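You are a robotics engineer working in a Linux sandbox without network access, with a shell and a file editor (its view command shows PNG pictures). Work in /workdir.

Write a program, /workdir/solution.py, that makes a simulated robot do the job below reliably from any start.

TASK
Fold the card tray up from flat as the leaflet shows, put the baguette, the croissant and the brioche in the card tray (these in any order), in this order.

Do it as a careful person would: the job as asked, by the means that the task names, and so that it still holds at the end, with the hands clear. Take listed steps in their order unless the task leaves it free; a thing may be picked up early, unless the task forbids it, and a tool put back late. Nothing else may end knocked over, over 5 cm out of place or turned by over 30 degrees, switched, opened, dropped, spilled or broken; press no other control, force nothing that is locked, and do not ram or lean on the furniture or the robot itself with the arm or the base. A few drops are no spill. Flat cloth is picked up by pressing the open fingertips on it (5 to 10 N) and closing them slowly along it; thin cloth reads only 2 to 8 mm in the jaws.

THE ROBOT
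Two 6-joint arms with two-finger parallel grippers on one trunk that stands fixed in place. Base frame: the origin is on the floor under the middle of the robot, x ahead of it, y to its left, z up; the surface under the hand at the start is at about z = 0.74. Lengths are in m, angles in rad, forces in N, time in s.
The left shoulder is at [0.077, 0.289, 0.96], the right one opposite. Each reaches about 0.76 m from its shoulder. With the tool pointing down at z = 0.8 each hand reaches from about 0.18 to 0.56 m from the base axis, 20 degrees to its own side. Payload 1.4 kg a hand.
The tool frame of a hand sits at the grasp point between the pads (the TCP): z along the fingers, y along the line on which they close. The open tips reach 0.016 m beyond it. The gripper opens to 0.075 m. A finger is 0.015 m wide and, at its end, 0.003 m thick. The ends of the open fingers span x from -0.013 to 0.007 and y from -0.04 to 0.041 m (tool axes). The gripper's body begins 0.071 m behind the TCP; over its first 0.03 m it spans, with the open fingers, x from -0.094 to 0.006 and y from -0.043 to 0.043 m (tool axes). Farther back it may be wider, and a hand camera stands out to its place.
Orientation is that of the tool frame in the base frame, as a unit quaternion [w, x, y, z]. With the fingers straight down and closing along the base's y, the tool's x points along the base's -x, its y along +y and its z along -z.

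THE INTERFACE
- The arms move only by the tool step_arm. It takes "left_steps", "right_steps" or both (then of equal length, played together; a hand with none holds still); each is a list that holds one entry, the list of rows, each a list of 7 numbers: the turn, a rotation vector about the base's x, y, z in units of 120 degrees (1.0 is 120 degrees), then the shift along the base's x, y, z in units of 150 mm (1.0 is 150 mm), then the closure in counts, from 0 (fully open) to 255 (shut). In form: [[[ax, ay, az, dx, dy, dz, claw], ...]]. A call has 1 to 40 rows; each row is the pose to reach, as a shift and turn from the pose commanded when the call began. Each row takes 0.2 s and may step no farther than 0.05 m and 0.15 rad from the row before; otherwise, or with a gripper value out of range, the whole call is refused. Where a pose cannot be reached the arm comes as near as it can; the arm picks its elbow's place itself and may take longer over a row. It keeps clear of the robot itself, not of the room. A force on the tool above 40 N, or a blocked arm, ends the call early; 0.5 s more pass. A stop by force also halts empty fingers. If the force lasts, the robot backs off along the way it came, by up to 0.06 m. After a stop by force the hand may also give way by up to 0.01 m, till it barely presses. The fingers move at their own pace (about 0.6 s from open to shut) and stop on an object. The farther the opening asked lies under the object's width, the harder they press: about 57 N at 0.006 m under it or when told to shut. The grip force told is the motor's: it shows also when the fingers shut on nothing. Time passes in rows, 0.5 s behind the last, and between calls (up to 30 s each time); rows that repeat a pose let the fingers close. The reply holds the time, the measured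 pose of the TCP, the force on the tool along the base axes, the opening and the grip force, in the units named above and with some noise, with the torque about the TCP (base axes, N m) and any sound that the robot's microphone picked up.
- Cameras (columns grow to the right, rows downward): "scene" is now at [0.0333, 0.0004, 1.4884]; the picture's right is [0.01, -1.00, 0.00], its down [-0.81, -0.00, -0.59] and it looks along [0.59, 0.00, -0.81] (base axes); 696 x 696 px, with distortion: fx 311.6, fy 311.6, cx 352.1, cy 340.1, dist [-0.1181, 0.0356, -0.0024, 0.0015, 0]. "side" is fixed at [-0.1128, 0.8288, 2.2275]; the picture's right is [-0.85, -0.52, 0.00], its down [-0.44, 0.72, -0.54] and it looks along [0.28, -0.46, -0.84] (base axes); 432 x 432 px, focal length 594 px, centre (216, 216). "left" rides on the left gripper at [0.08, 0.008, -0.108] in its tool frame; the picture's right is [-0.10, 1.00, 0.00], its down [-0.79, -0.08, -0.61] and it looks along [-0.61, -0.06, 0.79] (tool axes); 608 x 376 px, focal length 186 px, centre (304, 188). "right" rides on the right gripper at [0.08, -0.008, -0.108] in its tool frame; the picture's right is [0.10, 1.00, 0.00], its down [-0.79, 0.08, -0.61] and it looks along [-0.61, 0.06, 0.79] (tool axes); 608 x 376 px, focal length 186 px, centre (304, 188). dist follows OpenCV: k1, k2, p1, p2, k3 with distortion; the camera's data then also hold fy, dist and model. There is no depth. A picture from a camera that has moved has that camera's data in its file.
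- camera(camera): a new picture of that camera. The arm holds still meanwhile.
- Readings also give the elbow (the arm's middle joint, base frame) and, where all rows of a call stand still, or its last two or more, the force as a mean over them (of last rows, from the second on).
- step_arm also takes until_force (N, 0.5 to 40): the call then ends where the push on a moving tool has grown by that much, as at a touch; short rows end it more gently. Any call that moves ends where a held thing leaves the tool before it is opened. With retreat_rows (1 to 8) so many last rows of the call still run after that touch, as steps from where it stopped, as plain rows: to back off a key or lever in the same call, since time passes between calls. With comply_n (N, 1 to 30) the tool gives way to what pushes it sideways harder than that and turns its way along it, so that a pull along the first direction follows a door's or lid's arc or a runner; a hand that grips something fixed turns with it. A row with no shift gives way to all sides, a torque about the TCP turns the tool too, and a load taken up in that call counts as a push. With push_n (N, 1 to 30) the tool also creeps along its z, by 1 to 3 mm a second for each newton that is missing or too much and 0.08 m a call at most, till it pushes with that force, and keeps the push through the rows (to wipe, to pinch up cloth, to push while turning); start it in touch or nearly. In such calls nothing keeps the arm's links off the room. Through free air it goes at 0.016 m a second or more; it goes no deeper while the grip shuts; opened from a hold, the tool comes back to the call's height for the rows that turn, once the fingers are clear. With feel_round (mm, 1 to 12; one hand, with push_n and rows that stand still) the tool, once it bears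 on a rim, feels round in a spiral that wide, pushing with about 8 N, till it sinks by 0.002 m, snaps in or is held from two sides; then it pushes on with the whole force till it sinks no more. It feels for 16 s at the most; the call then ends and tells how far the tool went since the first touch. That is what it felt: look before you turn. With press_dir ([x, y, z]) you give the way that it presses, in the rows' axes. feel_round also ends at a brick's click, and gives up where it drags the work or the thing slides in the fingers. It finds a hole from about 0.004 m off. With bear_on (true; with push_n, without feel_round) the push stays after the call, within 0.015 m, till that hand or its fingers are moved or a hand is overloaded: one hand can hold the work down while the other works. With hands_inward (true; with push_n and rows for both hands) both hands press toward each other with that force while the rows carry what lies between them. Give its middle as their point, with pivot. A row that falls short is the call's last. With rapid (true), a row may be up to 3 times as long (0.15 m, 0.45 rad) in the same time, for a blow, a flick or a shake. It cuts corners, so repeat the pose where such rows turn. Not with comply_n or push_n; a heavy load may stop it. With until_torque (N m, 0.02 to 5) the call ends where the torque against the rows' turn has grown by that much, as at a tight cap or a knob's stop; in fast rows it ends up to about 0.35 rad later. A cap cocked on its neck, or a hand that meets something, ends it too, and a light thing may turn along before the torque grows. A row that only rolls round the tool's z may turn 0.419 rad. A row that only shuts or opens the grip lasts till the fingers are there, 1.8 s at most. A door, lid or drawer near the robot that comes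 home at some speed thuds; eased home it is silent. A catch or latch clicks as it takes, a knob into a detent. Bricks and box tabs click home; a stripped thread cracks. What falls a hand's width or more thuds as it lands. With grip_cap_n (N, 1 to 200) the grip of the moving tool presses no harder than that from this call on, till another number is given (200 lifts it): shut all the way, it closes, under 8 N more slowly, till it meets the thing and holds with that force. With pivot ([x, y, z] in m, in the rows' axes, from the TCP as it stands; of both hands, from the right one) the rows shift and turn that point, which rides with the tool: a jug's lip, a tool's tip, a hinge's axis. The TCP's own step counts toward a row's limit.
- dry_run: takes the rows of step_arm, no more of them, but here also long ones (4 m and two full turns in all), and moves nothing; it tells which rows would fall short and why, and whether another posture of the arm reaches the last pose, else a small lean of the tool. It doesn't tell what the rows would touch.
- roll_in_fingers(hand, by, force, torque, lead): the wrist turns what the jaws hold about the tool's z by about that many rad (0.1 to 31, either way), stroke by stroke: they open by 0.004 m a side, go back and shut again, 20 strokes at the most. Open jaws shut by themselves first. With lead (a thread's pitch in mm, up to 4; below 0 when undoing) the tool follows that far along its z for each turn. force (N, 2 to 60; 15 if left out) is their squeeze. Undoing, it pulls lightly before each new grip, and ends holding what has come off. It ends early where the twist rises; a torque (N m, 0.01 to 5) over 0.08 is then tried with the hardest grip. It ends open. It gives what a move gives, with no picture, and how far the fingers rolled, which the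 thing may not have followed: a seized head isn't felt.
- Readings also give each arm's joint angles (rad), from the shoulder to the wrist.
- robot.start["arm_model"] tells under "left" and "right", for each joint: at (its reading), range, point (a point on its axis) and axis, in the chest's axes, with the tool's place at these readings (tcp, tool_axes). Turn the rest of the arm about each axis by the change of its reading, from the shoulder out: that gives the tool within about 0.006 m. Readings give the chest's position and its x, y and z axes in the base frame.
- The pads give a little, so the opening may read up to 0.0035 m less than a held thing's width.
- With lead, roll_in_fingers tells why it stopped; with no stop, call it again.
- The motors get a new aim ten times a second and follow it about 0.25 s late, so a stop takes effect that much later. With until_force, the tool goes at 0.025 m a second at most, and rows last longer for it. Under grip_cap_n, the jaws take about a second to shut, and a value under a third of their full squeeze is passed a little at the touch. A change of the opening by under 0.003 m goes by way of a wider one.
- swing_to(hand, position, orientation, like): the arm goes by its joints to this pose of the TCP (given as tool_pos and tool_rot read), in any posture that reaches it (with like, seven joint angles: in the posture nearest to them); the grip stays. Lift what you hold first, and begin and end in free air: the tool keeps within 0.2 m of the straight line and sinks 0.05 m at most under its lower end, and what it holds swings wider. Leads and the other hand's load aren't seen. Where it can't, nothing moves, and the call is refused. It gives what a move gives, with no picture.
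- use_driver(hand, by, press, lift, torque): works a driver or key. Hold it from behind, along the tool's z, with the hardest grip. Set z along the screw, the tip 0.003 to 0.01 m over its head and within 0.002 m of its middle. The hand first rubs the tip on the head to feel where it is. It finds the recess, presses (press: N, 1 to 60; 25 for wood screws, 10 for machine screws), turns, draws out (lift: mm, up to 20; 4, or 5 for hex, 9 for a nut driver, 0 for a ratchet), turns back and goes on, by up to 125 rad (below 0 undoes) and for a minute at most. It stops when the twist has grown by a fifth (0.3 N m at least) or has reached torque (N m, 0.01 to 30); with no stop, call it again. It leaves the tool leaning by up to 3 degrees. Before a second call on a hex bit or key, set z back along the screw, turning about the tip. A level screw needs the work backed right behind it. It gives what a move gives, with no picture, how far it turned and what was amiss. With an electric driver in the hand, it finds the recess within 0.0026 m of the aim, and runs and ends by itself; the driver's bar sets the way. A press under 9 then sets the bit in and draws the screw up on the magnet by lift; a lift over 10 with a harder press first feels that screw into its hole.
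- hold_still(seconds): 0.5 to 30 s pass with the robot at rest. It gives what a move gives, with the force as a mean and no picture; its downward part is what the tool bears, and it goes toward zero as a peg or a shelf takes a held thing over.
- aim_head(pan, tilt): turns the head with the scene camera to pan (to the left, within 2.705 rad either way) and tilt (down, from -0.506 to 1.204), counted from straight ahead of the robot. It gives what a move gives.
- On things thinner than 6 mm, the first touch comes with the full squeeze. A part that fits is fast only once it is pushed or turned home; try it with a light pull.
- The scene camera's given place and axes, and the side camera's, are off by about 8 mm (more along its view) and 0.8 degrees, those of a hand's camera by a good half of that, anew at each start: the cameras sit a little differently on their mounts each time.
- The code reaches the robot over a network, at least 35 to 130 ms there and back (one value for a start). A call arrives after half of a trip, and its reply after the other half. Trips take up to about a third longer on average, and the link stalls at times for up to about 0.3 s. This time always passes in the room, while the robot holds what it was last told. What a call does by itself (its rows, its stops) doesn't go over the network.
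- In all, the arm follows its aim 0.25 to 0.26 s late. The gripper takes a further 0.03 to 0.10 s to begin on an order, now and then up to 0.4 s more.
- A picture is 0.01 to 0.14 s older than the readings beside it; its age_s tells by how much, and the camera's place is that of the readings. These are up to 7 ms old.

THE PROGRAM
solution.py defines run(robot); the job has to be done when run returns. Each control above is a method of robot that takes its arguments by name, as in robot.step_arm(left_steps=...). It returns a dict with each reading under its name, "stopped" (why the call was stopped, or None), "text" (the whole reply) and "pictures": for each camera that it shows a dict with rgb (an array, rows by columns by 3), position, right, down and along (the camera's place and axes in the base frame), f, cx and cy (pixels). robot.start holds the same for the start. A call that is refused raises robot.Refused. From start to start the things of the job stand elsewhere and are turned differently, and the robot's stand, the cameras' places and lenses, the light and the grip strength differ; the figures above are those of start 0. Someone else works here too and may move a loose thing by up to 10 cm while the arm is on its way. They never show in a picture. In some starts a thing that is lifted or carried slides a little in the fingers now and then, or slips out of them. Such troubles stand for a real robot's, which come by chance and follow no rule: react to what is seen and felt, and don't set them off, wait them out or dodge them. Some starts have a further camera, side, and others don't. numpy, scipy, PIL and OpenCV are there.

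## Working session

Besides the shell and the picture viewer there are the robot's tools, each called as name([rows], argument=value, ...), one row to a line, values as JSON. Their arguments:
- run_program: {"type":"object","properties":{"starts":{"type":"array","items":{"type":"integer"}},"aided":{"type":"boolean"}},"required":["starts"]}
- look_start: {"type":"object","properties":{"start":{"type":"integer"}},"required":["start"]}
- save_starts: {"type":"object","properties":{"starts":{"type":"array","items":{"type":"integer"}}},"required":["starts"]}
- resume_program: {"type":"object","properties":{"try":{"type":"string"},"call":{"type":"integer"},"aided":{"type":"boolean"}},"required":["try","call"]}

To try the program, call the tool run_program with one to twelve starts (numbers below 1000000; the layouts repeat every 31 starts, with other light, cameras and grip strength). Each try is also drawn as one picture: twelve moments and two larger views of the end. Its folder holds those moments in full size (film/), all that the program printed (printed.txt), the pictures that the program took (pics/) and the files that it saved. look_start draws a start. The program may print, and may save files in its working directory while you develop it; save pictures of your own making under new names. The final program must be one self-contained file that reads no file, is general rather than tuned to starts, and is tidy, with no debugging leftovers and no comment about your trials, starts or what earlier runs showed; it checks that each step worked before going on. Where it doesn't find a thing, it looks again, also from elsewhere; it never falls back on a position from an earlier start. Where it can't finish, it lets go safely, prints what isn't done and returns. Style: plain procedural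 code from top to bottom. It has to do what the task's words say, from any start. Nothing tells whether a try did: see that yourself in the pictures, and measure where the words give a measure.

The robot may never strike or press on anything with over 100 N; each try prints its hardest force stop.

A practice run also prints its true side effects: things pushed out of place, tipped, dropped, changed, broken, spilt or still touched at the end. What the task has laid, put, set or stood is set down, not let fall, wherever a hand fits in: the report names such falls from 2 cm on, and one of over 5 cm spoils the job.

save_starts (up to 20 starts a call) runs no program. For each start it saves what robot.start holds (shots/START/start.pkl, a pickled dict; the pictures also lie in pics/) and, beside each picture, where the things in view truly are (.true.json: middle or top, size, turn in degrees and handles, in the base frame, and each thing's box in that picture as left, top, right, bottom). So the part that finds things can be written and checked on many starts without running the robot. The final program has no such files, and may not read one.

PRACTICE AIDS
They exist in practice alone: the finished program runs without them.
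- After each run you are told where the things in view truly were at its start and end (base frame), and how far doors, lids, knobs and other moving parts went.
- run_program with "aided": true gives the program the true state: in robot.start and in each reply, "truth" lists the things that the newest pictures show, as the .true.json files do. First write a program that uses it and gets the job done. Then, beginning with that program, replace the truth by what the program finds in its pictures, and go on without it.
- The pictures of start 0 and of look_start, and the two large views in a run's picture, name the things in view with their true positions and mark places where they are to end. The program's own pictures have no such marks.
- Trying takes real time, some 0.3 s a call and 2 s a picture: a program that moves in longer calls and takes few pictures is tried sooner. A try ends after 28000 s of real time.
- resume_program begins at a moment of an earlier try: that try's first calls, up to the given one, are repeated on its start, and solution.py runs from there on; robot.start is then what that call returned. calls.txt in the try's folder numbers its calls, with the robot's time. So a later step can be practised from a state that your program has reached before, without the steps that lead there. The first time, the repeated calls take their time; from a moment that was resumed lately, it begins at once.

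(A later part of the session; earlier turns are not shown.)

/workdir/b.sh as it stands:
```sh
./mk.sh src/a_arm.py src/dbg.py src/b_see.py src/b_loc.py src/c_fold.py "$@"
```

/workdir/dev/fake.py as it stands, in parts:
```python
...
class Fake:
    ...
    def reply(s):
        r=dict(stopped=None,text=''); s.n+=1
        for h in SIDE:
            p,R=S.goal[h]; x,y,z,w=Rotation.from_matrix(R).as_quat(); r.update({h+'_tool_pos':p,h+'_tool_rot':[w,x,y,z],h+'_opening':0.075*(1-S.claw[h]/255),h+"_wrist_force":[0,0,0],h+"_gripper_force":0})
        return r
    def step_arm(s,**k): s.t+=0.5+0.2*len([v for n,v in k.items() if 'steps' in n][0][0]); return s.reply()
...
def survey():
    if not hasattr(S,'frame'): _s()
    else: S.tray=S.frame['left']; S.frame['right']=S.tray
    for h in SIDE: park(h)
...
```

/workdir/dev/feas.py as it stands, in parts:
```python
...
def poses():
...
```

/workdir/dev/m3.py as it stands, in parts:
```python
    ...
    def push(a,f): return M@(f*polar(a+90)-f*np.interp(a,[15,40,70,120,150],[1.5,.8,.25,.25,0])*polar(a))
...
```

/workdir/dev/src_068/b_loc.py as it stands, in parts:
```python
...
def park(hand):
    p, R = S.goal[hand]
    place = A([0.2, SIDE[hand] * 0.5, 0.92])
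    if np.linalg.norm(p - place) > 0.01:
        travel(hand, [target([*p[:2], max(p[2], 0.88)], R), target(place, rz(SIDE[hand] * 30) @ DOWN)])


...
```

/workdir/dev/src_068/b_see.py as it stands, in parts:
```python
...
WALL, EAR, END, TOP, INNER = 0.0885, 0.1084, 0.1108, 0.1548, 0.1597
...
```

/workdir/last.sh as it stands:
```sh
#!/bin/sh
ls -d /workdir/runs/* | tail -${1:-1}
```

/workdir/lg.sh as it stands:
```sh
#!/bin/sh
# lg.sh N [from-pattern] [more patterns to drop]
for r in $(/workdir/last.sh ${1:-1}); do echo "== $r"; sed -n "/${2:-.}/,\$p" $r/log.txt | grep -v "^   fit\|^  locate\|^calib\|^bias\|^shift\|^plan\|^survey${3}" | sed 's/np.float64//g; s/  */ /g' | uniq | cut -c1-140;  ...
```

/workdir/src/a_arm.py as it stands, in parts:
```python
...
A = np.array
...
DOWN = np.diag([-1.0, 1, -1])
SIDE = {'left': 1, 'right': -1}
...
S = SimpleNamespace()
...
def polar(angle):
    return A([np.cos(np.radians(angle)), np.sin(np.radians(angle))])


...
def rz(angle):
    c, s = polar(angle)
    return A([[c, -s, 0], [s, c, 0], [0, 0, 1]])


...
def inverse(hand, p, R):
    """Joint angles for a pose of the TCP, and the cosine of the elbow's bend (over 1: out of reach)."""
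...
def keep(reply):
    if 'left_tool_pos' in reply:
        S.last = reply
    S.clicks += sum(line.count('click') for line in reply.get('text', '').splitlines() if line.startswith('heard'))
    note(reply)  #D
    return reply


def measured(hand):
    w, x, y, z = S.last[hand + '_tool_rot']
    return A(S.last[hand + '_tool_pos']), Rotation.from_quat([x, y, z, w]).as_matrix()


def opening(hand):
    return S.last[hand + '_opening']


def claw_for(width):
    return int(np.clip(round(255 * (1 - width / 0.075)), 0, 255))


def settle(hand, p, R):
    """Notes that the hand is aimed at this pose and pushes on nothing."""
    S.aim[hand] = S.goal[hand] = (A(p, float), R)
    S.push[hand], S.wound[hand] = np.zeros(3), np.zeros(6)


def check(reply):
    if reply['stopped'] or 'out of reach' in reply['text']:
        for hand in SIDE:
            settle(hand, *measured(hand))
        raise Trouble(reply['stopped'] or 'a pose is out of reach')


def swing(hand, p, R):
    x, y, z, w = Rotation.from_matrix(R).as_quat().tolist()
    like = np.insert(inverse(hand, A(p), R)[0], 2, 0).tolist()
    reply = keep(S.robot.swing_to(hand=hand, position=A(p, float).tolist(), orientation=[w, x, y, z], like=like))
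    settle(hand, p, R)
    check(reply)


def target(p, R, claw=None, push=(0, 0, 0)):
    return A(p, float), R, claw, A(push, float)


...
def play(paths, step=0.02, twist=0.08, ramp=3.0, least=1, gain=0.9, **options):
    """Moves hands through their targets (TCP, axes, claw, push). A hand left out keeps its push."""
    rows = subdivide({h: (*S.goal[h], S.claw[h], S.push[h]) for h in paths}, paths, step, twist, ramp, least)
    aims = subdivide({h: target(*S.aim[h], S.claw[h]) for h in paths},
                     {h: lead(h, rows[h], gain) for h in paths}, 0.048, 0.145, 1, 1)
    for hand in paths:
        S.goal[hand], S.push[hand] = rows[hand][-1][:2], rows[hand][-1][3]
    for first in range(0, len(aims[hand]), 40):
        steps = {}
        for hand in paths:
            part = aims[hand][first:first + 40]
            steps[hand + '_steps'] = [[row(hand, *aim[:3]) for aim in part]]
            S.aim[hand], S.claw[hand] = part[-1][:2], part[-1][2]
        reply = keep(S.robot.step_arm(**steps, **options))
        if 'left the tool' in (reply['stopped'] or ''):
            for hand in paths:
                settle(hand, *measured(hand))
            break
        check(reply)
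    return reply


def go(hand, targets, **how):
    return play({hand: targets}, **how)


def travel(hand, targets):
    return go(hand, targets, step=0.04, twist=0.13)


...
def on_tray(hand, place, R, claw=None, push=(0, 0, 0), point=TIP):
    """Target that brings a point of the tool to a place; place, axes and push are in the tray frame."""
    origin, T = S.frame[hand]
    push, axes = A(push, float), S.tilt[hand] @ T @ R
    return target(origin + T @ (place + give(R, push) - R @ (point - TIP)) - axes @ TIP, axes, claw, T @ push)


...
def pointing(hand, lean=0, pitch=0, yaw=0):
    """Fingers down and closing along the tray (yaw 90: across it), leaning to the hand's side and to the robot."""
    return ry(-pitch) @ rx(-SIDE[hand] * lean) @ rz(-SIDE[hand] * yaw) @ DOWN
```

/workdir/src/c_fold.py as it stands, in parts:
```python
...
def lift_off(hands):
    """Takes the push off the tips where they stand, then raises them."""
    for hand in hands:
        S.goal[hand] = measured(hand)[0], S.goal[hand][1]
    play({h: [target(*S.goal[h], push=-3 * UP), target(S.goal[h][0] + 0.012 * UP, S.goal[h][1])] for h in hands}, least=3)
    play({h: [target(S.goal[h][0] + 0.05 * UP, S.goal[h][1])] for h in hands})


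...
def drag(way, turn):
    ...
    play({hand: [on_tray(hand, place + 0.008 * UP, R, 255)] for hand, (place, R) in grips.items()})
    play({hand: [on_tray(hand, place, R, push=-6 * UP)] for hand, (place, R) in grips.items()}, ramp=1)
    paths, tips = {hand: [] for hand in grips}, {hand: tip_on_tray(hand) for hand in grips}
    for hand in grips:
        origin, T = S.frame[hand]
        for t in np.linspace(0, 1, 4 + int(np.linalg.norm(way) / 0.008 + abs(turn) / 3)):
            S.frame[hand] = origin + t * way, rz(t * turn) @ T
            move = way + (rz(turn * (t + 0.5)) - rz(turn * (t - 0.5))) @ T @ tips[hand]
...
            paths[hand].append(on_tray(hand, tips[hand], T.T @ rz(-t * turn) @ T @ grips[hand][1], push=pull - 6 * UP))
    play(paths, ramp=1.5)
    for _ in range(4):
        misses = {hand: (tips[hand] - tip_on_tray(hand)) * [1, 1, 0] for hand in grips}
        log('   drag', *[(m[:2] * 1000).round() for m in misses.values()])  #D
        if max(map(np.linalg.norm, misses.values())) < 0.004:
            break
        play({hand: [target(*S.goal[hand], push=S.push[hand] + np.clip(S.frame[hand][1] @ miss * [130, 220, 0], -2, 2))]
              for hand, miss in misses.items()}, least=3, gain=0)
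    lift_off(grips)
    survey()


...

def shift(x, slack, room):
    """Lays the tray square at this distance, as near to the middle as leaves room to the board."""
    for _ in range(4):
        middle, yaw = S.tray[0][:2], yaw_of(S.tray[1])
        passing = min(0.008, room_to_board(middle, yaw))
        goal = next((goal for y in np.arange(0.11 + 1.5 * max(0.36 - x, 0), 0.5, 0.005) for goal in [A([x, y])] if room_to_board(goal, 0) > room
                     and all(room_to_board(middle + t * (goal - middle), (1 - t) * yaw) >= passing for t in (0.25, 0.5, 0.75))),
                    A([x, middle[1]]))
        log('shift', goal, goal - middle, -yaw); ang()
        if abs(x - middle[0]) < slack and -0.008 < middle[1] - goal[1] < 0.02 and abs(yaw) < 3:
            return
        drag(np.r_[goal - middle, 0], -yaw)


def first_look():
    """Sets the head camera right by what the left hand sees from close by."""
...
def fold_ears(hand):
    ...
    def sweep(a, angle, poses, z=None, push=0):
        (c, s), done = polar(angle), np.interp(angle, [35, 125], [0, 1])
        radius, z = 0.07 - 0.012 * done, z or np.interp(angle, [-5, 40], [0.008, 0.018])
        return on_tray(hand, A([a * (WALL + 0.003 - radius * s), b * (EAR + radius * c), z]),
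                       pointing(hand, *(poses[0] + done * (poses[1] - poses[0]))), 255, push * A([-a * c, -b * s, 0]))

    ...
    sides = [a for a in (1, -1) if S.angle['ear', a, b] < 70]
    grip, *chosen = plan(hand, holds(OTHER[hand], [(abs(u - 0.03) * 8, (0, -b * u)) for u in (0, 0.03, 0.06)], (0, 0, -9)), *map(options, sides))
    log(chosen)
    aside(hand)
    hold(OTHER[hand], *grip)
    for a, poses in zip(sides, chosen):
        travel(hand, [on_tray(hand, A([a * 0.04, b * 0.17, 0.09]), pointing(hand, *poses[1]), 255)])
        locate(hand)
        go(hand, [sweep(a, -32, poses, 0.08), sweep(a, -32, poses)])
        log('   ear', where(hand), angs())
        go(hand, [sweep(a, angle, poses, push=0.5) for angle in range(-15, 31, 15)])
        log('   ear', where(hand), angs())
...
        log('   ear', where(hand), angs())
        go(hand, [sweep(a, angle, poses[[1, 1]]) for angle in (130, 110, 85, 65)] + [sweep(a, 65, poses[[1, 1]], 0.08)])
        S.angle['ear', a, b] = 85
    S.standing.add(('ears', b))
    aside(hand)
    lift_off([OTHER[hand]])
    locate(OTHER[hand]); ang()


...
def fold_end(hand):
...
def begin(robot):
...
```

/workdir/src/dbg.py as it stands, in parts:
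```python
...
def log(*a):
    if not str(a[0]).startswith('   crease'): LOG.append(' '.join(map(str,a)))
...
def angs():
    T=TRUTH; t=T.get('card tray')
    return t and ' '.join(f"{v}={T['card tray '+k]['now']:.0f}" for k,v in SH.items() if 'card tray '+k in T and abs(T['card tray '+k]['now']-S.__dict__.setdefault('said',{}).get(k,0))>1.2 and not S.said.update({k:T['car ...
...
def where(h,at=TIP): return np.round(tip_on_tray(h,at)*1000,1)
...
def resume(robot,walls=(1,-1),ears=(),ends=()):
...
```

```bash
cd /workdir; for r in $(./last.sh 4); do echo "== $r"; grep "tray \[\|TROUBLE\|drag\|NOTE\|CLICKS\|plan: " $r/log.txt | cut -c1-170; done
```

```text
== /workdir/runs/069_start1
    #3  tray [0.413, 0.098, 0.741] -84.0 tilt 0 
    #10  tray [0.413, 0.098, 0.741] -84.0 tilt 0 
   drag [-15.   2.] [-9.  2.]
   drag [-13.   2.] [-8.  2.]
   drag [-10.   2.] [-6.  1.]
   drag [-7.  2.] [-5.  1.]
    #32  tray [0.373, 0.108, 0.741] -89.0 tilt 0 
    #32  tray [0.373, 0.108, 0.741] -89.0 tilt 0 
    #78  tray [0.368, 0.105, 0.741] -85.0 tilt 0 F=86 RFe=-7 RBe=1 LFe=-2
    #78  tray [0.368, 0.105, 0.741] -85.0 tilt 0 F=86 RFe=-7 RBe=1 LFe=-2
   drag [7. 3.] [27.  3.]
   drag [6. 3.] [26.  3.]
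   drag [-8. -3.] [-1. -1.]
   drag [-10.  -3.] [-13.  -2.]
    #94  tray [0.401, 0.11, 0.741] -90.0 tilt 0 F=86 RFe=-7 LFe=-2
    #94  tray [0.401, 0.11, 0.741] -90.0 tilt 0 F=86 RFe=-7 LFe=-2
   drag [-9. -3.] [-14.   1.]
   drag [-8. -2.] [-13.  -0.]
   drag [-7. -2.] [-12.   1.]
   drag [-5. -2.] [-8.  1.]
    #110  tray [0.391, 0.108, 0.741] -89.0 tilt 0 F=85 RFe=-7 LFe=-2
    #110  tray [0.391, 0.108, 0.741] -89.0 tilt 0 F=85 RFe=-7 LFe=-2
    #156  tray [0.399, 0.117, 0.741] -93.0 tilt 0 F=85 B=85 RFe=-7 RBe=-12 LFe=-2 LBe=7
    #179  tray [0.402, 0.115, 0.741] -94.0 tilt 0 F=86 B=80 RFe=-7 RBe=-12 LFe=85 LBe=82
    #182  tray [0.402, 0.115, 0.741] -94.0 tilt 0 F=86 B=80 RFe=-7 RBe=-12 LFe=85 LBe=82
  NOTE stopped in row 3 (right hand): the force on the tool passed its limit at 40 N (the readings are from after the stop); the commanded pose is now the measured one
TROUBLE stopped in row 3 (right hand): the force on the tool passed its limit at 40 N (the readings are from after the stop); the commanded pose is now the measured one
== /workdir/runs/069_start11
    #3  tray [0.407, 0.211, 0.741] -115.0 tilt 0 
    #10  tray [0.407, 0.211, 0.741] -115.0 tilt 0 
   drag [ 3. -5.] [-15.  -4.]
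   drag [ 4. -5.] [-13.  -4.]
   drag [ 3. -2.] [-6. -1.]
   drag [ 3. -1.] [3. 2.]
    #31  tray [0.366, 0.149, 0.741] -94.0 tilt 0 
    #31  tray [0.366, 0.149, 0.741] -94.0 tilt 0 
   drag [ 5. -4.] [-7. -2.]
   drag [ 5. -4.] [-6. -2.]
   drag [ 4. -3.] [-4. -1.]
   drag [ 3. -2.] [-0.  0.]
    #46  tray [0.366, 0.144, 0.741] -92.0 tilt 0 
    #46  tray [0.366, 0.144, 0.741] -92.0 tilt 0 
    #88  tray [0.367, 0.138, 0.741] -90.0 tilt 0 F=86 B=1 RFe=-9 RBe=1 LFe=-5 Ro=1 Lo=1
    #88  tray [0.367, 0.138, 0.741] -90.0 tilt 0 F=86 B=1 RFe=-9 RBe=1 LFe=-5 Ro=1 Lo=1
   drag [10.  9.] [11.  4.]
   drag [11.  8.] [10.  4.]
   drag [-15.  -8.] [8. 2.]
   drag [-13.  -7.] [3. 0.]
    #104  tray [0.383, 0.148, 0.741] -91.0 tilt 0 F=86 B=1 RFe=-9 RBe=1 LFe=-5
    #104  tray [0.383, 0.148, 0.741] -91.0 tilt 0 F=86 B=1 RFe=-9 RBe=1 LFe=-5
    #146  tray [0.381, 0.15, 0.741] -91.0 tilt 0 F=86 B=85 RFe=-9 RBe=-6 LFe=-4 Ro=1
  NOTE stopped in row 5 (left hand): the force on the tool passed its limit at 42 N (the readings are from after the stop); the commanded pose is now the measured one
TROUBLE stopped in row 5 (left hand): the force on the tool passed its limit at 42 N (the readings are from after the stop); the commanded pose is now the measured one
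== /workdir/runs/069_start2
    #3  tray [0.482, 0.202, 0.741] 85.0 tilt 0 
    #10  tray [0.482, 0.202, 0.741] 85.0 tilt 0 
   drag [-13.  -3.] [-11.  -7.]
   drag [-12.  -2.] [-10.  -7.]
   drag [-9. -1.] [-6. -5.]
   drag [-7.  1.] [-2. -4.]
    #32  tray [0.377, 0.156, 0.741] 90.0 tilt 0 
    #32  tray [0.377, 0.156, 0.741] 90.0 tilt 0 
   drag [-10.  -6.] [-8. -5.]
   drag [-9. -5.] [-6. -4.]
   drag [-8. -4.] [-4. -3.]
   drag [-5. -2.] [ 1. -1.]
    #48  tray [0.368, 0.15, 0.741] 90.0 tilt 0 
    #48  tray [0.368, 0.15, 0.741] 90.0 tilt 0 
    #95  tray [0.366, 0.15, 0.741] 91.0 tilt 0 B=83 RBe=4 LFe=1 LBe=-1 Lo=1
    #95  tray [0.366, 0.15, 0.741] 91.0 tilt 0 B=83 RBe=4 LFe=1 LBe=-1 Lo=1
   drag [10.  5.] [18.  3.]
   drag [9. 4.] [16.  3.]
   drag [-10.  -3.] [-2. -2.]
   drag [-14.  -4.] [-14.  -4.]
    #111  tray [0.398, 0.157, 0.741] 89.0 tilt 0 B=83 RBe=4 LBe=-1
    #111  tray [0.398, 0.157, 0.741] 89.0 tilt 0 B=83 RBe=4 LBe=-1
  NOTE stopped in row 6 (left hand): the held thing left the tool; the commanded pose is now the measured one
    #157  tray [0.416, 0.164, 0.741] 95.0 tilt 0 F=84 B=83 RFe=8 RBe=5 LFe=-1 LBe=-1 Ro=1
  NOTE stopped in row 9 (left hand): the force on the tool passed its limit at 40 N (the readings are from after the stop); the commanded pose is now the measured one
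TROUBLE stopped in row 9 (left hand): the force on the tool passed its limit at 40 N (the readings are from after the stop); the commanded pose is now the measured one
== /workdir/runs/069_start7
    #3  tray [0.507, 0.244, 0.741] -63.0 tilt 0 
    #10  tray [0.507, 0.244, 0.741] -63.0 tilt 0 
  NOTE right hand out of reach, approached as far as the arm can: row 32 (row 32: the arm would meet the robot's body; short by 0.006 m and 0.0 rad)
TROUBLE a pose is out of reach
```

```bash
cd /workdir; for s in 1 2 11; do echo == $s; tail -12 runs/069_start$s/log.txt | cut -c1-170; tail -4 runs/069_start$s/calls.txt; done; tail -12 runs/069_start7/log.txt | cut -c1-150
```

```text
== 1
plan 0.3 [0.    0.03  0.001] [-25.   0.   0.]
[array([[ 0, 20,  0],
       [ 0, 20,  0]]), array([[15, 15, 90],
       [15,  0,  0]])]
   fit 266 304 0.012 [-0.3 -1.2  0.9] [2.5 2.5 0.1] [-2.  0. -4.  0.]
  locate left [0.3993 0.1142 0.7409] [0.  2.  2.6]
hold [-1.3 33.1  1.4] [1.5, -0.3, 7.7]
   fit 102 130 0.005 [ 0.3  0.5 -0.9] [-6.5  2.1  0.3] [-5.  0.  0.  0.]
  locate right [0.4083 0.1138 0.7407] [-2.6  0.9 -0.9]
   ear [ 124.8 -169.2    7.8] F=86 LFe=85
  NOTE stopped in row 3 (right hand): the force on the tool passed its limit at 40 N (the readings are from after the stop); the commanded pose is now the measured one
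TROUBLE stopped in row 3 (right hand): the force on the tool passed its limit at 40 N (the readings are from after the stop); the commanded pose is now the measured one
209 365.7 s step_arm
210 365.8 s camera
211 368.6 s step_arm
212 369.6 s step_arm
== 2
    #157  tray [0.416, 0.164, 0.741] 95.0 tilt 0 F=84 B=83 RFe=8 RBe=5 LFe=-1 LBe=-1 Ro=1
plan 0.47 [ 0.    -0.03   0.001] [ 25. -15.   3.]
[array([[ 0, 20,  0],
       [ 0, 20,  0]]), array([[ 0, 15, 90],
       [ 0, 10,  0]])]
   fit 173 221 0.001 [-0.1 -0.3 -0.6] [ 1.   2.9 -1.5] [-2.  0.]
  locate right [0.4162 0.1625 0.7425] [-0.8  3.5 -1.5]
hold [34.9  6.2 76. ] [-8.5, -6.4, 1.8]
   fit 110 131 0.002 [-1.6 -0.1  0.7] [-0.4  2.1  3. ] [1. 0.]
  locate left [0.4175 0.1634 0.738 ] [-0.7  0.9 -4.4]
  NOTE stopped in row 9 (left hand): the force on the tool passed its limit at 40 N (the readings are from after the stop); the commanded pose is now the measured one
TROUBLE stopped in row 9 (left hand): the force on the tool passed its limit at 40 N (the readings are from after the stop); the commanded pose is now the measured one
180 310.0 s step_arm
181 312.1 s step_arm
182 312.2 s camera
183 315.2 s step_arm
== 11
  locate right [0.375  0.1586 0.7519] [ 4.2  0.4 -1.1]
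hold [  0.3 -63.9  -0.3] [1.7, 1.3, 9.6]
   fit 150 168 0.003 [-0.2 -0.1 -0.5] [ 0.6 -1.5 -0.3] [-0.  0.]
  locate left [0.3811 0.1504 0.7413] [ 2.2 -0.9 -1. ]
   ear [125.1 168.1   6.7] 
   ear [ 50.6 169.5  11.8] B=87 LBe=44
   ear [65.3 60.  20.1] B=80 LBe=162
   fit 270 366 0.005 [ 0.4  0.3 -0. ] [ 0.3 -2.4  1.6] [-2. -0. -2.]
  locate left [0.3809 0.1527 0.7397] [ 1.8 -1.2 -1. ]
   ear [-146.4  170.5    2.9] LBe=83
  NOTE stopped in row 5 (left hand): the force on the tool passed its limit at 42 N (the readings are from after the stop); the commanded pose is now the measured one
TROUBLE stopped in row 5 (left hand): the force on the tool passed its limit at 42 N (the readings are from after the stop); the commanded pose is now the measured one
177 305.0 s step_arm
178 305.1 s camera
179 310.8 s step_arm
180 312.2 s step_arm
  locate left [0.5088 0.2455 0.7425] [-0.5 -1.2  2.2]
bias [-0.0136 -0.0004  0.    ] 0.29510434899926197
shift [0.368 0.155] [-0.1408 -0.0905] -26.204632921781563
    #10  tray [0.507, 0.244, 0.741] -63.0 tilt 0 
plan 1.86 [-0.05  -0.14   0.001] [ 23. -31. -19.]
calib right [-0.0021  0.0005 -0.0016]
   fit 269 294 0.0 [-1.2  4.6 -3.9] [ -1.9 -11.4 -16.2] []
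  locate right [0.5054 0.2565 0.7572] [ 3.1 -3.6  3.9]
   fit 333 385 0.0 [-0.8 -0.3  0.2] [ 2.7 -1.2  1.3] []
  locate left [0.5058 0.2454 0.7412] [ 0.  -0.6  1.9]
  NOTE right hand out of reach, approached as far as the arm can: row 32 (row 32: the arm would meet the robot's body; short by 0.006 m and 0.0 rad)
TROUBLE a pose is out of reach
```

```bash
cd /workdir; ls runs/069_start1/film runs/069_start11/film; python3 - <<'EOF'
from PIL import Image
import glob
ims=[]
for s in (1,11):
    fs=sorted(glob.glob(f'/workdir/runs/069_start{s}/film/*'))
    im=Image.open(f'/workdir/runs/069_start{s}/film.png'); w,h=im.size
    ims.append(im.crop((0,600,w,h)))
o=Image.new('RGB',(ims[0].size[0],sum(i.size[1] for i in ims)))
y=0
for i in ims: o.paste(i,(0,y)); y+=i.size[1]
o.save('/workdir/v/a.png')
EOF
```

```text
runs/069_start1/film:
00_0s.png
01_20s.png
02_43s.png
03_61s.png
04_87s.png
05_115s.png
06_137s.png
07_169s.png
08_196s.png
09_246s.png
10_296s.png
11_370s.png

runs/069_start11/film:
00_0s.png
01_23s.png
02_45s.png
03_63s.png
04_76s.png
05_100s.png
06_123s.png
07_161s.png
08_180s.png
09_223s.png
10_265s.png
11_312s.png
```

View /workdir/v/a.png

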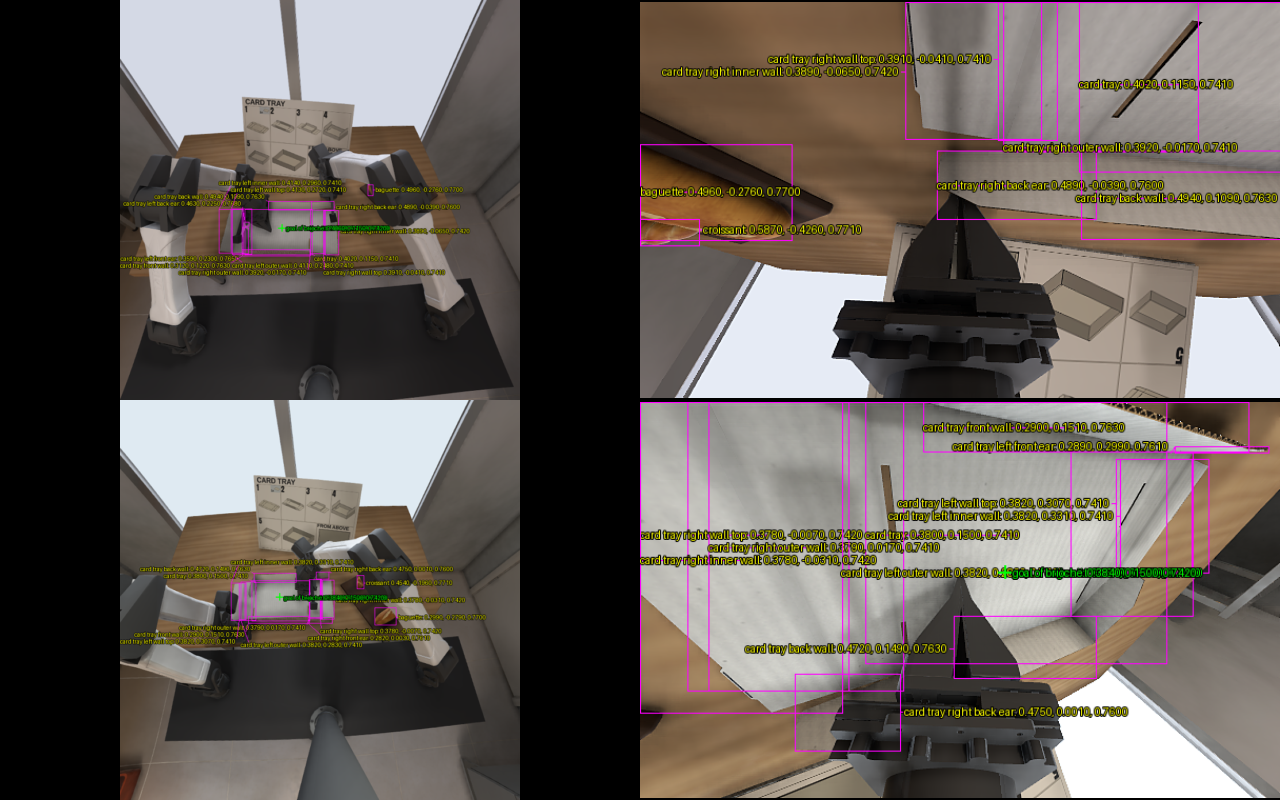

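```bash
cd /workdir; cat > src/m_r.py <<'EOF'
def main(robot):
    begin(robot)
    for hand in SIDE: swing(hand, A([0.2, SIDE[hand] * 0.5, 0.92]), rz(SIDE[hand] * 30) @ DOWN)
    for hand,a,org,yaw,pose in (('right',1,[0.4083,0.1138],-4,(0,20,0)),('left',-1,[0.381,0.153],-1,(0,15,90)),('left',1,[0.4175,0.1634],5,(0,20,0))):
        b=SIDE[hand]; S.frame={h:(A([*org,0.755]),rz(yaw)) for h in SIDE}
        def sweep(angle,z=0.008,push=0):
            c,s=polar(angle)
            return on_tray(hand,A([a*(WALL+0.003-0.07*s),b*(EAR+0.07*c),z]),pointing(hand,*pose),255,push*A([-a*c,-b*s,0]))
        log(hand,a,[np.round(x,2) for x in inverse(hand,*sweep(-32)[:2])])
        for least in (1,3):
          try:
            travel(hand,[sweep(-32,0.1)]); log('up',S.last[hand+'_wrist_force'])
            go(hand,[sweep(-32)]); log('down',S.last[hand+'_wrist_force'])
            if least==1: go(hand,[sweep(t,push=0.5) for t in range(-15,31,15)]); log('fast',S.last[hand+'_wrist_force'])
            else:
              for t in range(-15,31,15): go(hand,[sweep(t,push=0.5)],least=3); log(t,S.last[hand+'_wrist_force'])
          except Trouble as e: log('T',e,S.last[hand+'_wrist_force'])
          travel(hand,[sweep(30,0.1)])
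        park(hand)
EOF
./b.sh src/m_r.py
```

```text
(no output)
```

run_program(starts=[1], aided=true)

```text
start 1: the program ran to its end; ended at 63 s after 38 calls; force stops 0; side effects: none; picture: runs/070_start1/film.png
truly, at the start (base frame, m): card tray middle [0.413, 0.098, 0.741], turned -84.0 degrees; baguette middle [0.496, -0.276, 0.77], turned -59.0 degrees; card tray inside top [0.417, 0.098, 0.742], turned -84.0 degrees; croissant middle [0.587, -0.426, 0.771], turned -59.0 degrees; brioche middle [0.515, -0.365, 0.78], turned -59.0 degrees; card tray front wall middle [0.303, 0.086, 0.741], turned to 0.0 degrees (shut 90.0, open 0.0); card tray right front ear middle [0.32, -0.061, 0.741], turned to 0.0 degrees (shut 90.0, open 0.0); card tray right outer wall middle [0.427, -0.035, 0.741], turned to 0.0 degrees (shut 90.0, open 0.0); card tray right wall top middle [0.43, -0.059, 0.741], turned to 0.0 degrees (shut 90.0, open 0.0); card tray right inner wall middle [0.432, -0.083, 0.741], turned to 0.0 degrees (shut 90.0, open 0.0); card tray left front ear middle [0.289, 0.233, 0.741], turned to 0.0 degrees (shut 90.0, open 0.0); card tray left outer wall middle [0.4, 0.23, 0.741], turned to 0.0 degrees (shut 90.0, open 0.0); card tray left wall top middle [0.397, 0.254, 0.741], turned to 0.0 degrees (shut 90.0, open 0.0); card tray back wall middle [0.523, 0.109, 0.741], turned to 0.0 degrees (shut 90.0, open 0.0); card tray right back ear middle [0.537, -0.038, 0.741], turned to 0.0 degrees (shut 90.0, open 0.0); card tray left inner wall middle [0.394, 0.278, 0.741], turned to 0.0 degrees (shut 90.0, open 0.0)
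truly, at the end (base frame, m): card tray middle [0.413, 0.098, 0.741], turned -84.0 degrees; baguette middle [0.496, -0.276, 0.77], turned -59.0 degrees; card tray inside top [0.417, 0.098, 0.742], turned -84.0 degrees; croissant middle [0.587, -0.426, 0.771], turned -59.0 degrees; brioche middle [0.515, -0.365, 0.78], turned -59.0 degrees; card tray left front ear middle [0.289, 0.233, 0.741], turned to 0.0 degrees (shut 90.0, open 0.0); card tray left inner wall middle [0.394, 0.278, 0.741], turned to 0.0 degrees (shut 90.0, open 0.0); card tray left wall top middle [0.397, 0.254, 0.741], turned to 0.0 degrees (shut 90.0, open 0.0); card tray left outer wall middle [0.4, 0.23, 0.741], turned to 0.0 degrees (shut 90.0, open 0.0); wooden bread board middle [0.542, -0.351, 0.746], turned -59.0 degrees; card tray left back ear middle [0.506, 0.256, 0.741], turned to 0.0 degrees (shut 90.0, open 0.0)
truly, parts that move: card tray front wall turns from 90 (shut) to 0 (open) degrees: 0 at the start, 0 to 0 on the way, 0 at the end; card tray right front ear turns from 90 (shut) to 0 (open) degrees: 0 at the start, 0 to 0 on the way, 0 at the end; card tray right outer wall turns from 90 (shut) to 0 (open) degrees: 0 at the start, 0 to 0 on the way, 0 at the end; card tray right wall top turns from 90 (shut) to 0 (open) degrees: 0 at the start, 0 to 0 on the way, 0 at the end; card tray right inner wall turns from 90 (shut) to 0 (open) degrees: 0 at the start, 0 to 0 on the way, 0 at the end; card tray left front ear turns from 90 (shut) to 0 (open) degrees: 0 at the start, 0 to 0 on the way, 0 at the end; card tray left outer wall turns from 90 (shut) to 0 (open) degrees: 0 at the start, 0 to 0 on the way, 0 at the end; card tray left wall top turns from 90 (shut) to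 0 (open) degrees: 0 at the start, 0 to 0 on the way, 0 at the end
```

```bash
cd /workdir; cat $(./last.sh)/log.txt | cut -c1-150
```

```text
right 1 [array([0.49, 1.01, 1.12, 0.71, 1.75, 0.53]), np.float64(0.64)]
up [-7.2, -4.4, -1.9]
down [0.8, 0.3, 2.0]
fast [6.4, 3.8, -1.9]
up [-8.0, -4.5, -0.8]
down [1.2, -0.2, 1.4]
-15 [7.0, 3.8, -1.7]
0 [6.7, 2.4, -1.3]
15 [6.5, 4.0, -1.7]
30 [5.5, 3.4, -1.7]
left -1 [array([ 0.14, -0.1 ,  2.91,  0.07,  1.6 , -1.45]), np.float64(-0.89)]
up [3.2, 0.8, 1.7]
down [0.4, 0.7, 1.6]
fast [-2.3, 2.0, 0.8]
up [0.9, 1.2, 0.7]
down [0.6, 0.9, 1.8]
-15 [-4.1, -1.7, 1.1]
0 [-3.7, -1.4, 1.6]
15 [-2.5, 1.6, 1.4]
30 [-3.6, 2.8, 2.5]
left 1 [array([-0.09,  0.8 ,  1.54,  0.46,  1.57, -0.  ]), np.float64(0.27)]
up [-5.3, -0.1, -0.5]
down [-0.3, -1.3, 1.7]
fast [3.4, 0.8, -2.6]
up [-5.4, 0.1, 0.3]
down [0.3, -0.7, 1.7]
-15 [7.3, 0.4, -2.5]
0 [6.0, 0.6, -2.3]
15 [5.2, 1.4, -3.0]
30 [5.4, 2.4, -2.6]
```

```bash
cd /workdir; python3 - <<'EOF'
p='src/a_arm.py'; s=open(p).read()
old=s[s.index("        if 'left the tool' in (reply['stopped'] or ''):"):s.index("        check(reply)\n    return reply")]
s=s.replace(old,'''        if 'left the tool' in (reply['stopped'] or ''):
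            bearing_down = {h: [target(*S.goal[h], push=S.push[h])] for h in SIDE if h not in paths and S.push[h].any()}
            for hand in SIDE:
                settle(hand, *measured(hand))
            return play(bearing_down, gain=0) if bearing_down else reply
''')
open(p,'w').write(s)

p='src/c_fold.py'; s=open(p).read()
a=s.index("    for _ in range(4):\n        misses"); b=s.index("    lift_off(grips)")
s=s[:a]+s[b:]
s=s.replace('''            pull = S.frame[hand][1].T @ move * 2 / max(np.linalg.norm(move), 0.004)
''','''            pull = S.frame[hand][1].T @ (move * [3.6 if move[0] > 0 else 6, 4.5, 0]) / max(np.linalg.norm(move), 0.004)
''')
s=s.replace('''def shift(x, slack, room):
    """Lays the tray square at this distance,''','''def shift(x, nearer, farther, room=0.018):
    """Lays the tray square at about this distance,''')
s=s.replace("if abs(x - middle[0]) < slack and","if -nearer < middle[0] - x < farther and")
old=s[s.index("        go(hand, [sweep(a, -32, poses, 0.08), sweep"):s.index("        go(hand, [sweep(a, angle, poses[[1, 1]]) for angle in (130")]
s=s.replace(old,'''        go(hand, [sweep(a, -32, poses, 0.08), sweep(a, -32, poses, 0.025)])
        go(hand, [sweep(a, -32, poses)], least=4)
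        log('   ear', where(hand), S.last[hand+'_wrist_force'], angs())  #D
        go(hand, [sweep(a, angle, poses, push=0.5) for angle in range(-20, 1, 10)], least=2)
        log('   ear', where(hand), S.last[hand+'_wrist_force'], angs())  #D
        go(hand, [sweep(a, angle, poses, push=0.5) for angle in range(10, 41, 10)], least=2)
        log('   ear', where(hand), S.last[hand+'_wrist_force'], angs())  #D
        go(hand, [sweep(a, angle, poses, push=0.5) for angle in range(50, 151, 10)])
        log('   ear', where(hand), angs())  #D
''')
s=s.replace("np.interp(angle, [-5, 40], [0.008, 0.018])","np.interp(angle, [-5, 40], [0.013, 0.018])")
s+='''

def back_off():
    """After a stop: lets go of the card and takes both hands up."""
    for hand in SIDE:
        p, R = measured(hand)
        settle(hand, p, R)
        if 0.001 < opening(hand) < 0.05 and p[2] < 0.83:
            keep(S.robot.step_arm(**{hand + '_steps': [[[0] * 6 + [claw_for(opening(hand) + 0.015)]] * 3]}))
            S.claw[hand] = claw_for(opening(hand))
    for hand in SIDE:
        p, R = measured(hand)
        for way in ([0, 0, 0.07], [0.02, 0, 0.07], [-0.02, 0, 0.07]):
            try:
                swing(hand, p + way, R)
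                break
            except (Trouble, S.robot.Refused):
                continue


def attempt(step, *args):
    """Does a step, and after trouble looks again and does it anew."""
    for left in (2, 1, 0):
        try:
            step(*args)
            return survey()
        except Trouble as trouble:
            log('TROUBLE', step.__name__, trouble)  #D
            back_off()
            if not left:
                raise
            survey()
'''
open(p,'w').write(s)
EOF
cat > src/m_a.py <<'EOF'
def main(robot):
    begin(robot)
    for hand in SIDE: swing(hand, A([0.2, SIDE[hand] * 0.5, 0.92]), rz(SIDE[hand] * 30) @ DOWN)
    survey(); first_look()
    x = max(0.385, S.edge + 0.04)
    attempt(shift, max(0.368, S.edge + 0.04), 0.008, 0.01)
    attempt(fold_wall, -1); attempt(shift, x, 0.008, 0.022); attempt(fold_wall, 1); attempt(shift, x, 0.012, 0.025)
    attempt(fold_ears, 'left'); attempt(fold_ears, 'right')
    fold_end('right'); survey(); fold_end('left'); survey()
EOF
cat > src/m_w.py <<'EOF'
def main(robot):
    resume(robot)
    attempt(fold_ears, 'left'); attempt(fold_ears, 'right'); fold_end('right'); survey(); fold_end('left'); survey()
EOF
./b.sh src/m_a.py;  python3 dev/fake.py 20; ./b.sh src/m_w.py
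```

```text
20 edge 0.20 [0.38 0.11] [1.11, 0.79, 1.11, -0.15, 0.22, 0.3, 0.21, 0.21] 196 385
```

resume_program(try="066_start20", call=140, aided=true)

```text
start 20: the program ran to its end; ended at 518 s after 154 calls; force stops 0; side effects: card tray is still touched; card tray right back ear is still touched; picture: runs/071_start20/film.png
truly, at the start (base frame, m): card tray middle [0.389, 0.123, 0.741], turned -83.0 degrees; baguette middle [0.581, -0.311, 0.77], turned 173.0 degrees; card tray inside top [0.393, 0.123, 0.742], turned -83.0 degrees; croissant middle [0.407, -0.291, 0.771], turned 173.0 degrees; brioche middle [0.499, -0.271, 0.78], turned 173.0 degrees; card tray front wall middle [0.279, 0.109, 0.741], turned to 0.0 degrees (shut 90.0, open 0.0); card tray right front ear middle [0.3, -0.038, 0.741], turned to 0.0 degrees (shut 90.0, open 0.0); wooden bread board middle [0.494, -0.301, 0.746], turned 173.0 degrees; card tray right outer wall middle [0.406, -0.009, 0.741], turned to 0.0 degrees (shut 90.0, open 0.0); card tray right wall top middle [0.409, -0.033, 0.741], turned to 0.0 degrees (shut 90.0, open 0.0); card tray right inner wall middle [0.412, -0.057, 0.741], turned to 0.0 degrees (shut 90.0, open 0.0); card tray left front ear middle [0.262, 0.256, 0.741], turned to 0.0 degrees (shut 90.0, open 0.0); card tray left outer wall middle [0.372, 0.255, 0.741], turned to 0.0 degrees (shut 90.0, open 0.0); card tray left wall top middle [0.369, 0.279, 0.741], turned to 0.0 degrees (shut 90.0, open 0.0); card tray back wall middle [0.499, 0.137, 0.741], turned to 0.0 degrees (shut 90.0, open 0.0); card tray right back ear middle [0.516, -0.01, 0.741], turned to 0.0 degrees (shut 90.0, open 0.0)
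truly, at the end (base frame, m): card tray middle [0.393, 0.102, 0.741], turned -92.0 degrees; baguette middle [0.581, -0.311, 0.77], turned 173.0 degrees; card tray inside top [0.397, 0.102, 0.742], turned -92.0 degrees; croissant middle [0.407, -0.291, 0.771], turned 173.0 degrees; brioche middle [0.499, -0.271, 0.78], turned 173.0 degrees; card tray right outer wall middle [0.388, -0.031, 0.744], turned to 6.6 degrees (shut 90.0, open 0.0); card tray right front ear middle [0.337, -0.011, 0.766], turned to 80.8 degrees (shut 90.0, open 0.0); card tray right back ear middle [0.439, -0.019, 0.762], turned to 74.5 degrees (shut 90.0, open 0.0); card tray right wall top middle [0.387, -0.055, 0.747], turned to 8.0 degrees (shut 90.0, open 0.0); card tray left inner wall middle [0.4, 0.283, 0.742], turned to 0.4 degrees (shut 90.0, open 0.0); card tray right inner wall middle [0.387, -0.055, 0.769], turned to 81.0 degrees (shut 90.0, open 0.0); card tray left wall top middle [0.399, 0.259, 0.741], turned to 0.3 degrees (shut 90.0, open 0.0); card tray left front ear middle [0.346, 0.215, 0.766], turned to 85.5 degrees (shut 90.0, open 0.0); card tray left outer wall middle [0.398, 0.235, 0.741], turned to 0.5 degrees (shut 90.0, open 0.0); card tray left back ear middle [0.446, 0.214, 0.762], turned to 82.5 degrees (shut 90.0, open 0.0); card tray front wall middle [0.302, 0.105, 0.763], turned to 83.8 degrees (shut 90.0, open 0.0)
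truly, parts that move: card tray front wall turns from 90 (shut) to 0 (open) degrees: 0 at the start, 0 to 91.6 on the way, 83.8 at the end; card tray right front ear turns from 90 (shut) to 0 (open) degrees: 0 at the start, -0.9 to 158.7 on the way, 80.8 at the end; card tray right outer wall turns from 90 (shut) to 0 (open) degrees: 0 at the start, 0 to 89.7 on the way, 6.6 at the end; card tray right wall top turns from 90 (shut) to 0 (open) degrees: 0 at the start, 0 to 22.3 on the way, 8 at the end; card tray right inner wall turns from 90 (shut) to 0 (open) degrees: 0 at the start, 0 to 138 on the way, 81 at the end; card tray left front ear turns from 90 (shut) to 0 (open) degrees: 0 at the start, 0 to 168.5 on the way, 85.5 at the end; card tray left outer wall turns from 90 (shut) to 0 (open) degrees: 0 at the start, 0 to 0.6 on the way, 0.5 at the end; card tray left wall top turns from 90 (shut) to 0 (open) degrees: 0 at the start, -0.2 to 0.4 on the way, 0.3 at the end
TROUBLE the tray is not where it was
```

```bash
cd /workdir; ./lg.sh 1
```

```text
== /workdir/runs/071_start20
walls 82 87
 #4 tray [0.389, 0.113, 0.741] -90.0 tilt 0 F=83 LFe=8
 #11 resumed tray [0.389, 0.113, 0.741] -90.0 tilt 0 F=83 B=86 RFe=-1 RBe=-9 LFe=8
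[array([[ 0, 20, 0],
 [ 0, 20, 0]]), array([[ 0, 15, 90],
 [ 0, 10, 0]])]
hold [ 0.3 -33.1 0.9] [1.3, 1.0, 8.9]
 ear [128.1 168.3 14.5] [0.4, 0.2, 3.0] F=83 B=86 RBe=-9 LFe=8
 ear [ 86.3 177.3 9.2] [4.5, -0.7, -1.9] B=88 LBe=24
 ear [ 42.8 161.5 14.8] [5.4, 1.6, -2.2] B=91 LBe=52
 ear [67. 58.2 21. ] B=83 LBe=163
 ear [-132.5 169.8 10.8] [0.7, -1.5, 2.7] B=82 LBe=83
 ear [-88.3 176.6 13. ] [-3.7, -1.0, 1.7] LFe=14
 ear [-61.6 169.1 16.5] [-6.6, 2.6, 5.5] F=92 LFe=43
 ear [-67.5 62.9 15.3] F=83 LFe=168
 #44 tray [0.394, 0.109, 0.741] -92.0 tilt 0 F=82 B=82 RFe=-1 RBe=-8 LFe=86 LBe=83
walls 81 83
 #47 tray [0.394, 0.109, 0.741] -92.0 tilt 0 F=82 B=82 RFe=-1 RBe=-8 LFe=86 LBe=83
[array([[ 0, 20, 0],
 [ 0, 20, 0]]), array([[15, 15, 90],
 [15, 0, 0]])]
hold [-0.3 33. 1. ] [0.6, 0.8, 9.0]
 ear [ 129.6 -167.7 14.7] [-0.8, 0.5, 2.4] F=82 LFe=86
 ear [ 88.7 -181.3 7.3] [6.8, 2.7, -1.4] B=87 RBe=18
 ear [ 41.9 -164.4 12.6] [4.7, 2.5, -2.0] B=91 RBe=49
 ear [ 66.5 -56.4 22.2] B=84 RBe=160
 ear [-129.7 -170.5 11.1] [-0.2, 0.2, 2.7] B=83 RBe=82
 ear [ -89.8 -177.2 14.1] [-3.1, -2.4, 1.8] 
 ear [ -45.9 -159.1 19.3] [-5.1, -3.4, 2.0] F=85 RFe=48
 ear [-65.2 -57.7 16.6] F=82 RFe=159
 #74 tray [0.394, 0.11, 0.741] -92.0 tilt 0 F=82 B=83 RFe=81 RBe=82 LFe=86 LBe=83
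walls 82 84
 #77 tray [0.394, 0.11, 0.741] -92.0 tilt 0 F=82 B=83 RFe=81 RBe=82 LFe=86 LBe=83
hold [-1.1 41.5 0.9] [-0.5, 3.6, 17.6]
 down [107.5 0.2] [ 0. -6.3] 0.0 RFe=81
 meet [88.7 -0.3] [-3.8 -3.8] 0.0 
 push [89. -0.4] [-6.4 -4. ] 0.0 
 lift [88.4 5.6] [-10.5 2.2] 0.0 Rt=4 Ri=4
 rise [55.7 44.2] [-2.4 -1.8] 0.0 Ro=2 Rt=22 Ri=54
 free [99.1 76.6] [0.2 3. ] 0.0 Rt=7 Ri=24
 (89, 2) [81.8 5.7] [-0.2 -0.6] 0.0 
 (83, 10) [81.4 8.5] [-0.2 0.7] 0.0 
 (76, 22) [76.5 18.2] [-0.2 1.2] 0.0 Ro=3 Rt=10 Ri=29
 (66, 36) [65.4 33.2] [-0.1 1.6] 0.0 Ro=10 Rt=14 Ri=37
 (50, 49) [50.6 45.3] [-0.6 -0.4] 0.0 Ro=18 Rt=17 Ri=44
 (32, 59) [34.7 57.9] [-1.3 -0.2] 7.9 Ro=33 Rt=18 Ri=47
 (11, 62) [10.4 69.1] [-1.2 -1.1] 19.8 RFe=82 RBe=84 Ro=56 Ri=43
 (-7, 58) [-11. 65.9] [-1.6 -2.7] 31.7 F=80 RFe=85 RBe=86 Ro=69 Rt=20 Ri=52
 (-20, 51) [-25.1 56.4] [-1. -3.5] 43.6 RFe=87 RBe=88 Ro=78 Rt=22 Ri=65
 (-26, 42) [-30.3 44. ] [-0.2 -4.2] 54.7 F=82 RFe=88 Ro=83 Ri=85
 (-29, 31) [-32.5 30.9] [ 0. -3.4] 54.7 F=83 RBe=89 Ro=86 Ri=104
 (-28, 23) [-29.4 21.7] [ 0.6 -3.4] 54.7 B=84 Ro=88 Rt=20 Ri=118
 (-30, 17) [-32.9 15.8] [ 1.3 -2.3] 46.1 F=85 Rt=17 Ri=122
 (-30, 14) [-32.9 12.8] [ 1.2 -2.1] 38.2 Ro=86 Rt=16 Ri=120
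 NOTE stopped in row 2 (right hand): the held thing left the tool; the commanded pose is now the measured one
 (-28, 13) [-31.3 7.5] [0.4 0.8] 33.1 B=85 Ro=85 Rt=10 Ri=121
 (-24, 13) [-24.1 3.9] [2. 3.5] 29.9 Ro=88 Rt=1 Ri=136
 shut [-23. 3.2] [0.9 4.4] 28.8 Ri=138
 shut [-23.2 2.4] [0.7 0.4] 28.8 
 shut [-23.3 2.3] [ 0.5 -0.6] 28.8 
 eased [-25.4 2.5] [ 0.8 -1.1] 29.5 Rt=6 Ri=133
 pressed [-22.5 1.7] [ 0.7 -23.7] 29.2 Rt=9
 NOTE stopped in row 3 (right hand): the held thing left the tool; the commanded pose is now the measured one
 open [-20.5 2.8] [0. 0.] 24.5 RFe=90 Ro=90 Rt=13 Ri=137
 up [-21.6 77.2] [0.1 2.3] 24.1 RFe=84 RBe=85 Ro=51 Rt=8 Ri=82
ridge [ -4.2 -106.2 47.5] F=87 B=87 RFe=86 Ro=44 Rt=11 Ri=111
CLICKS 0
 #132 tray [0.393, 0.102, 0.741] -92.0 tilt 0 F=84 B=86 RFe=82 RBe=84 LFe=86 LBe=82 Ro=45 Rt=8 Ri=82 Lo=1
walls 82 113
 #135 tray [0.393, 0.102, 0.741] -92.0 tilt 0 F=84 B=86 RFe=82 RBe=84 LFe=86 LBe=82 Ro=45 Rt=8 Ri=82 Lo=1
hold [ -5.5 -51. -19.8] [0.4, -2.3, 18.3]
TROUBLE the tray is not where it was
```

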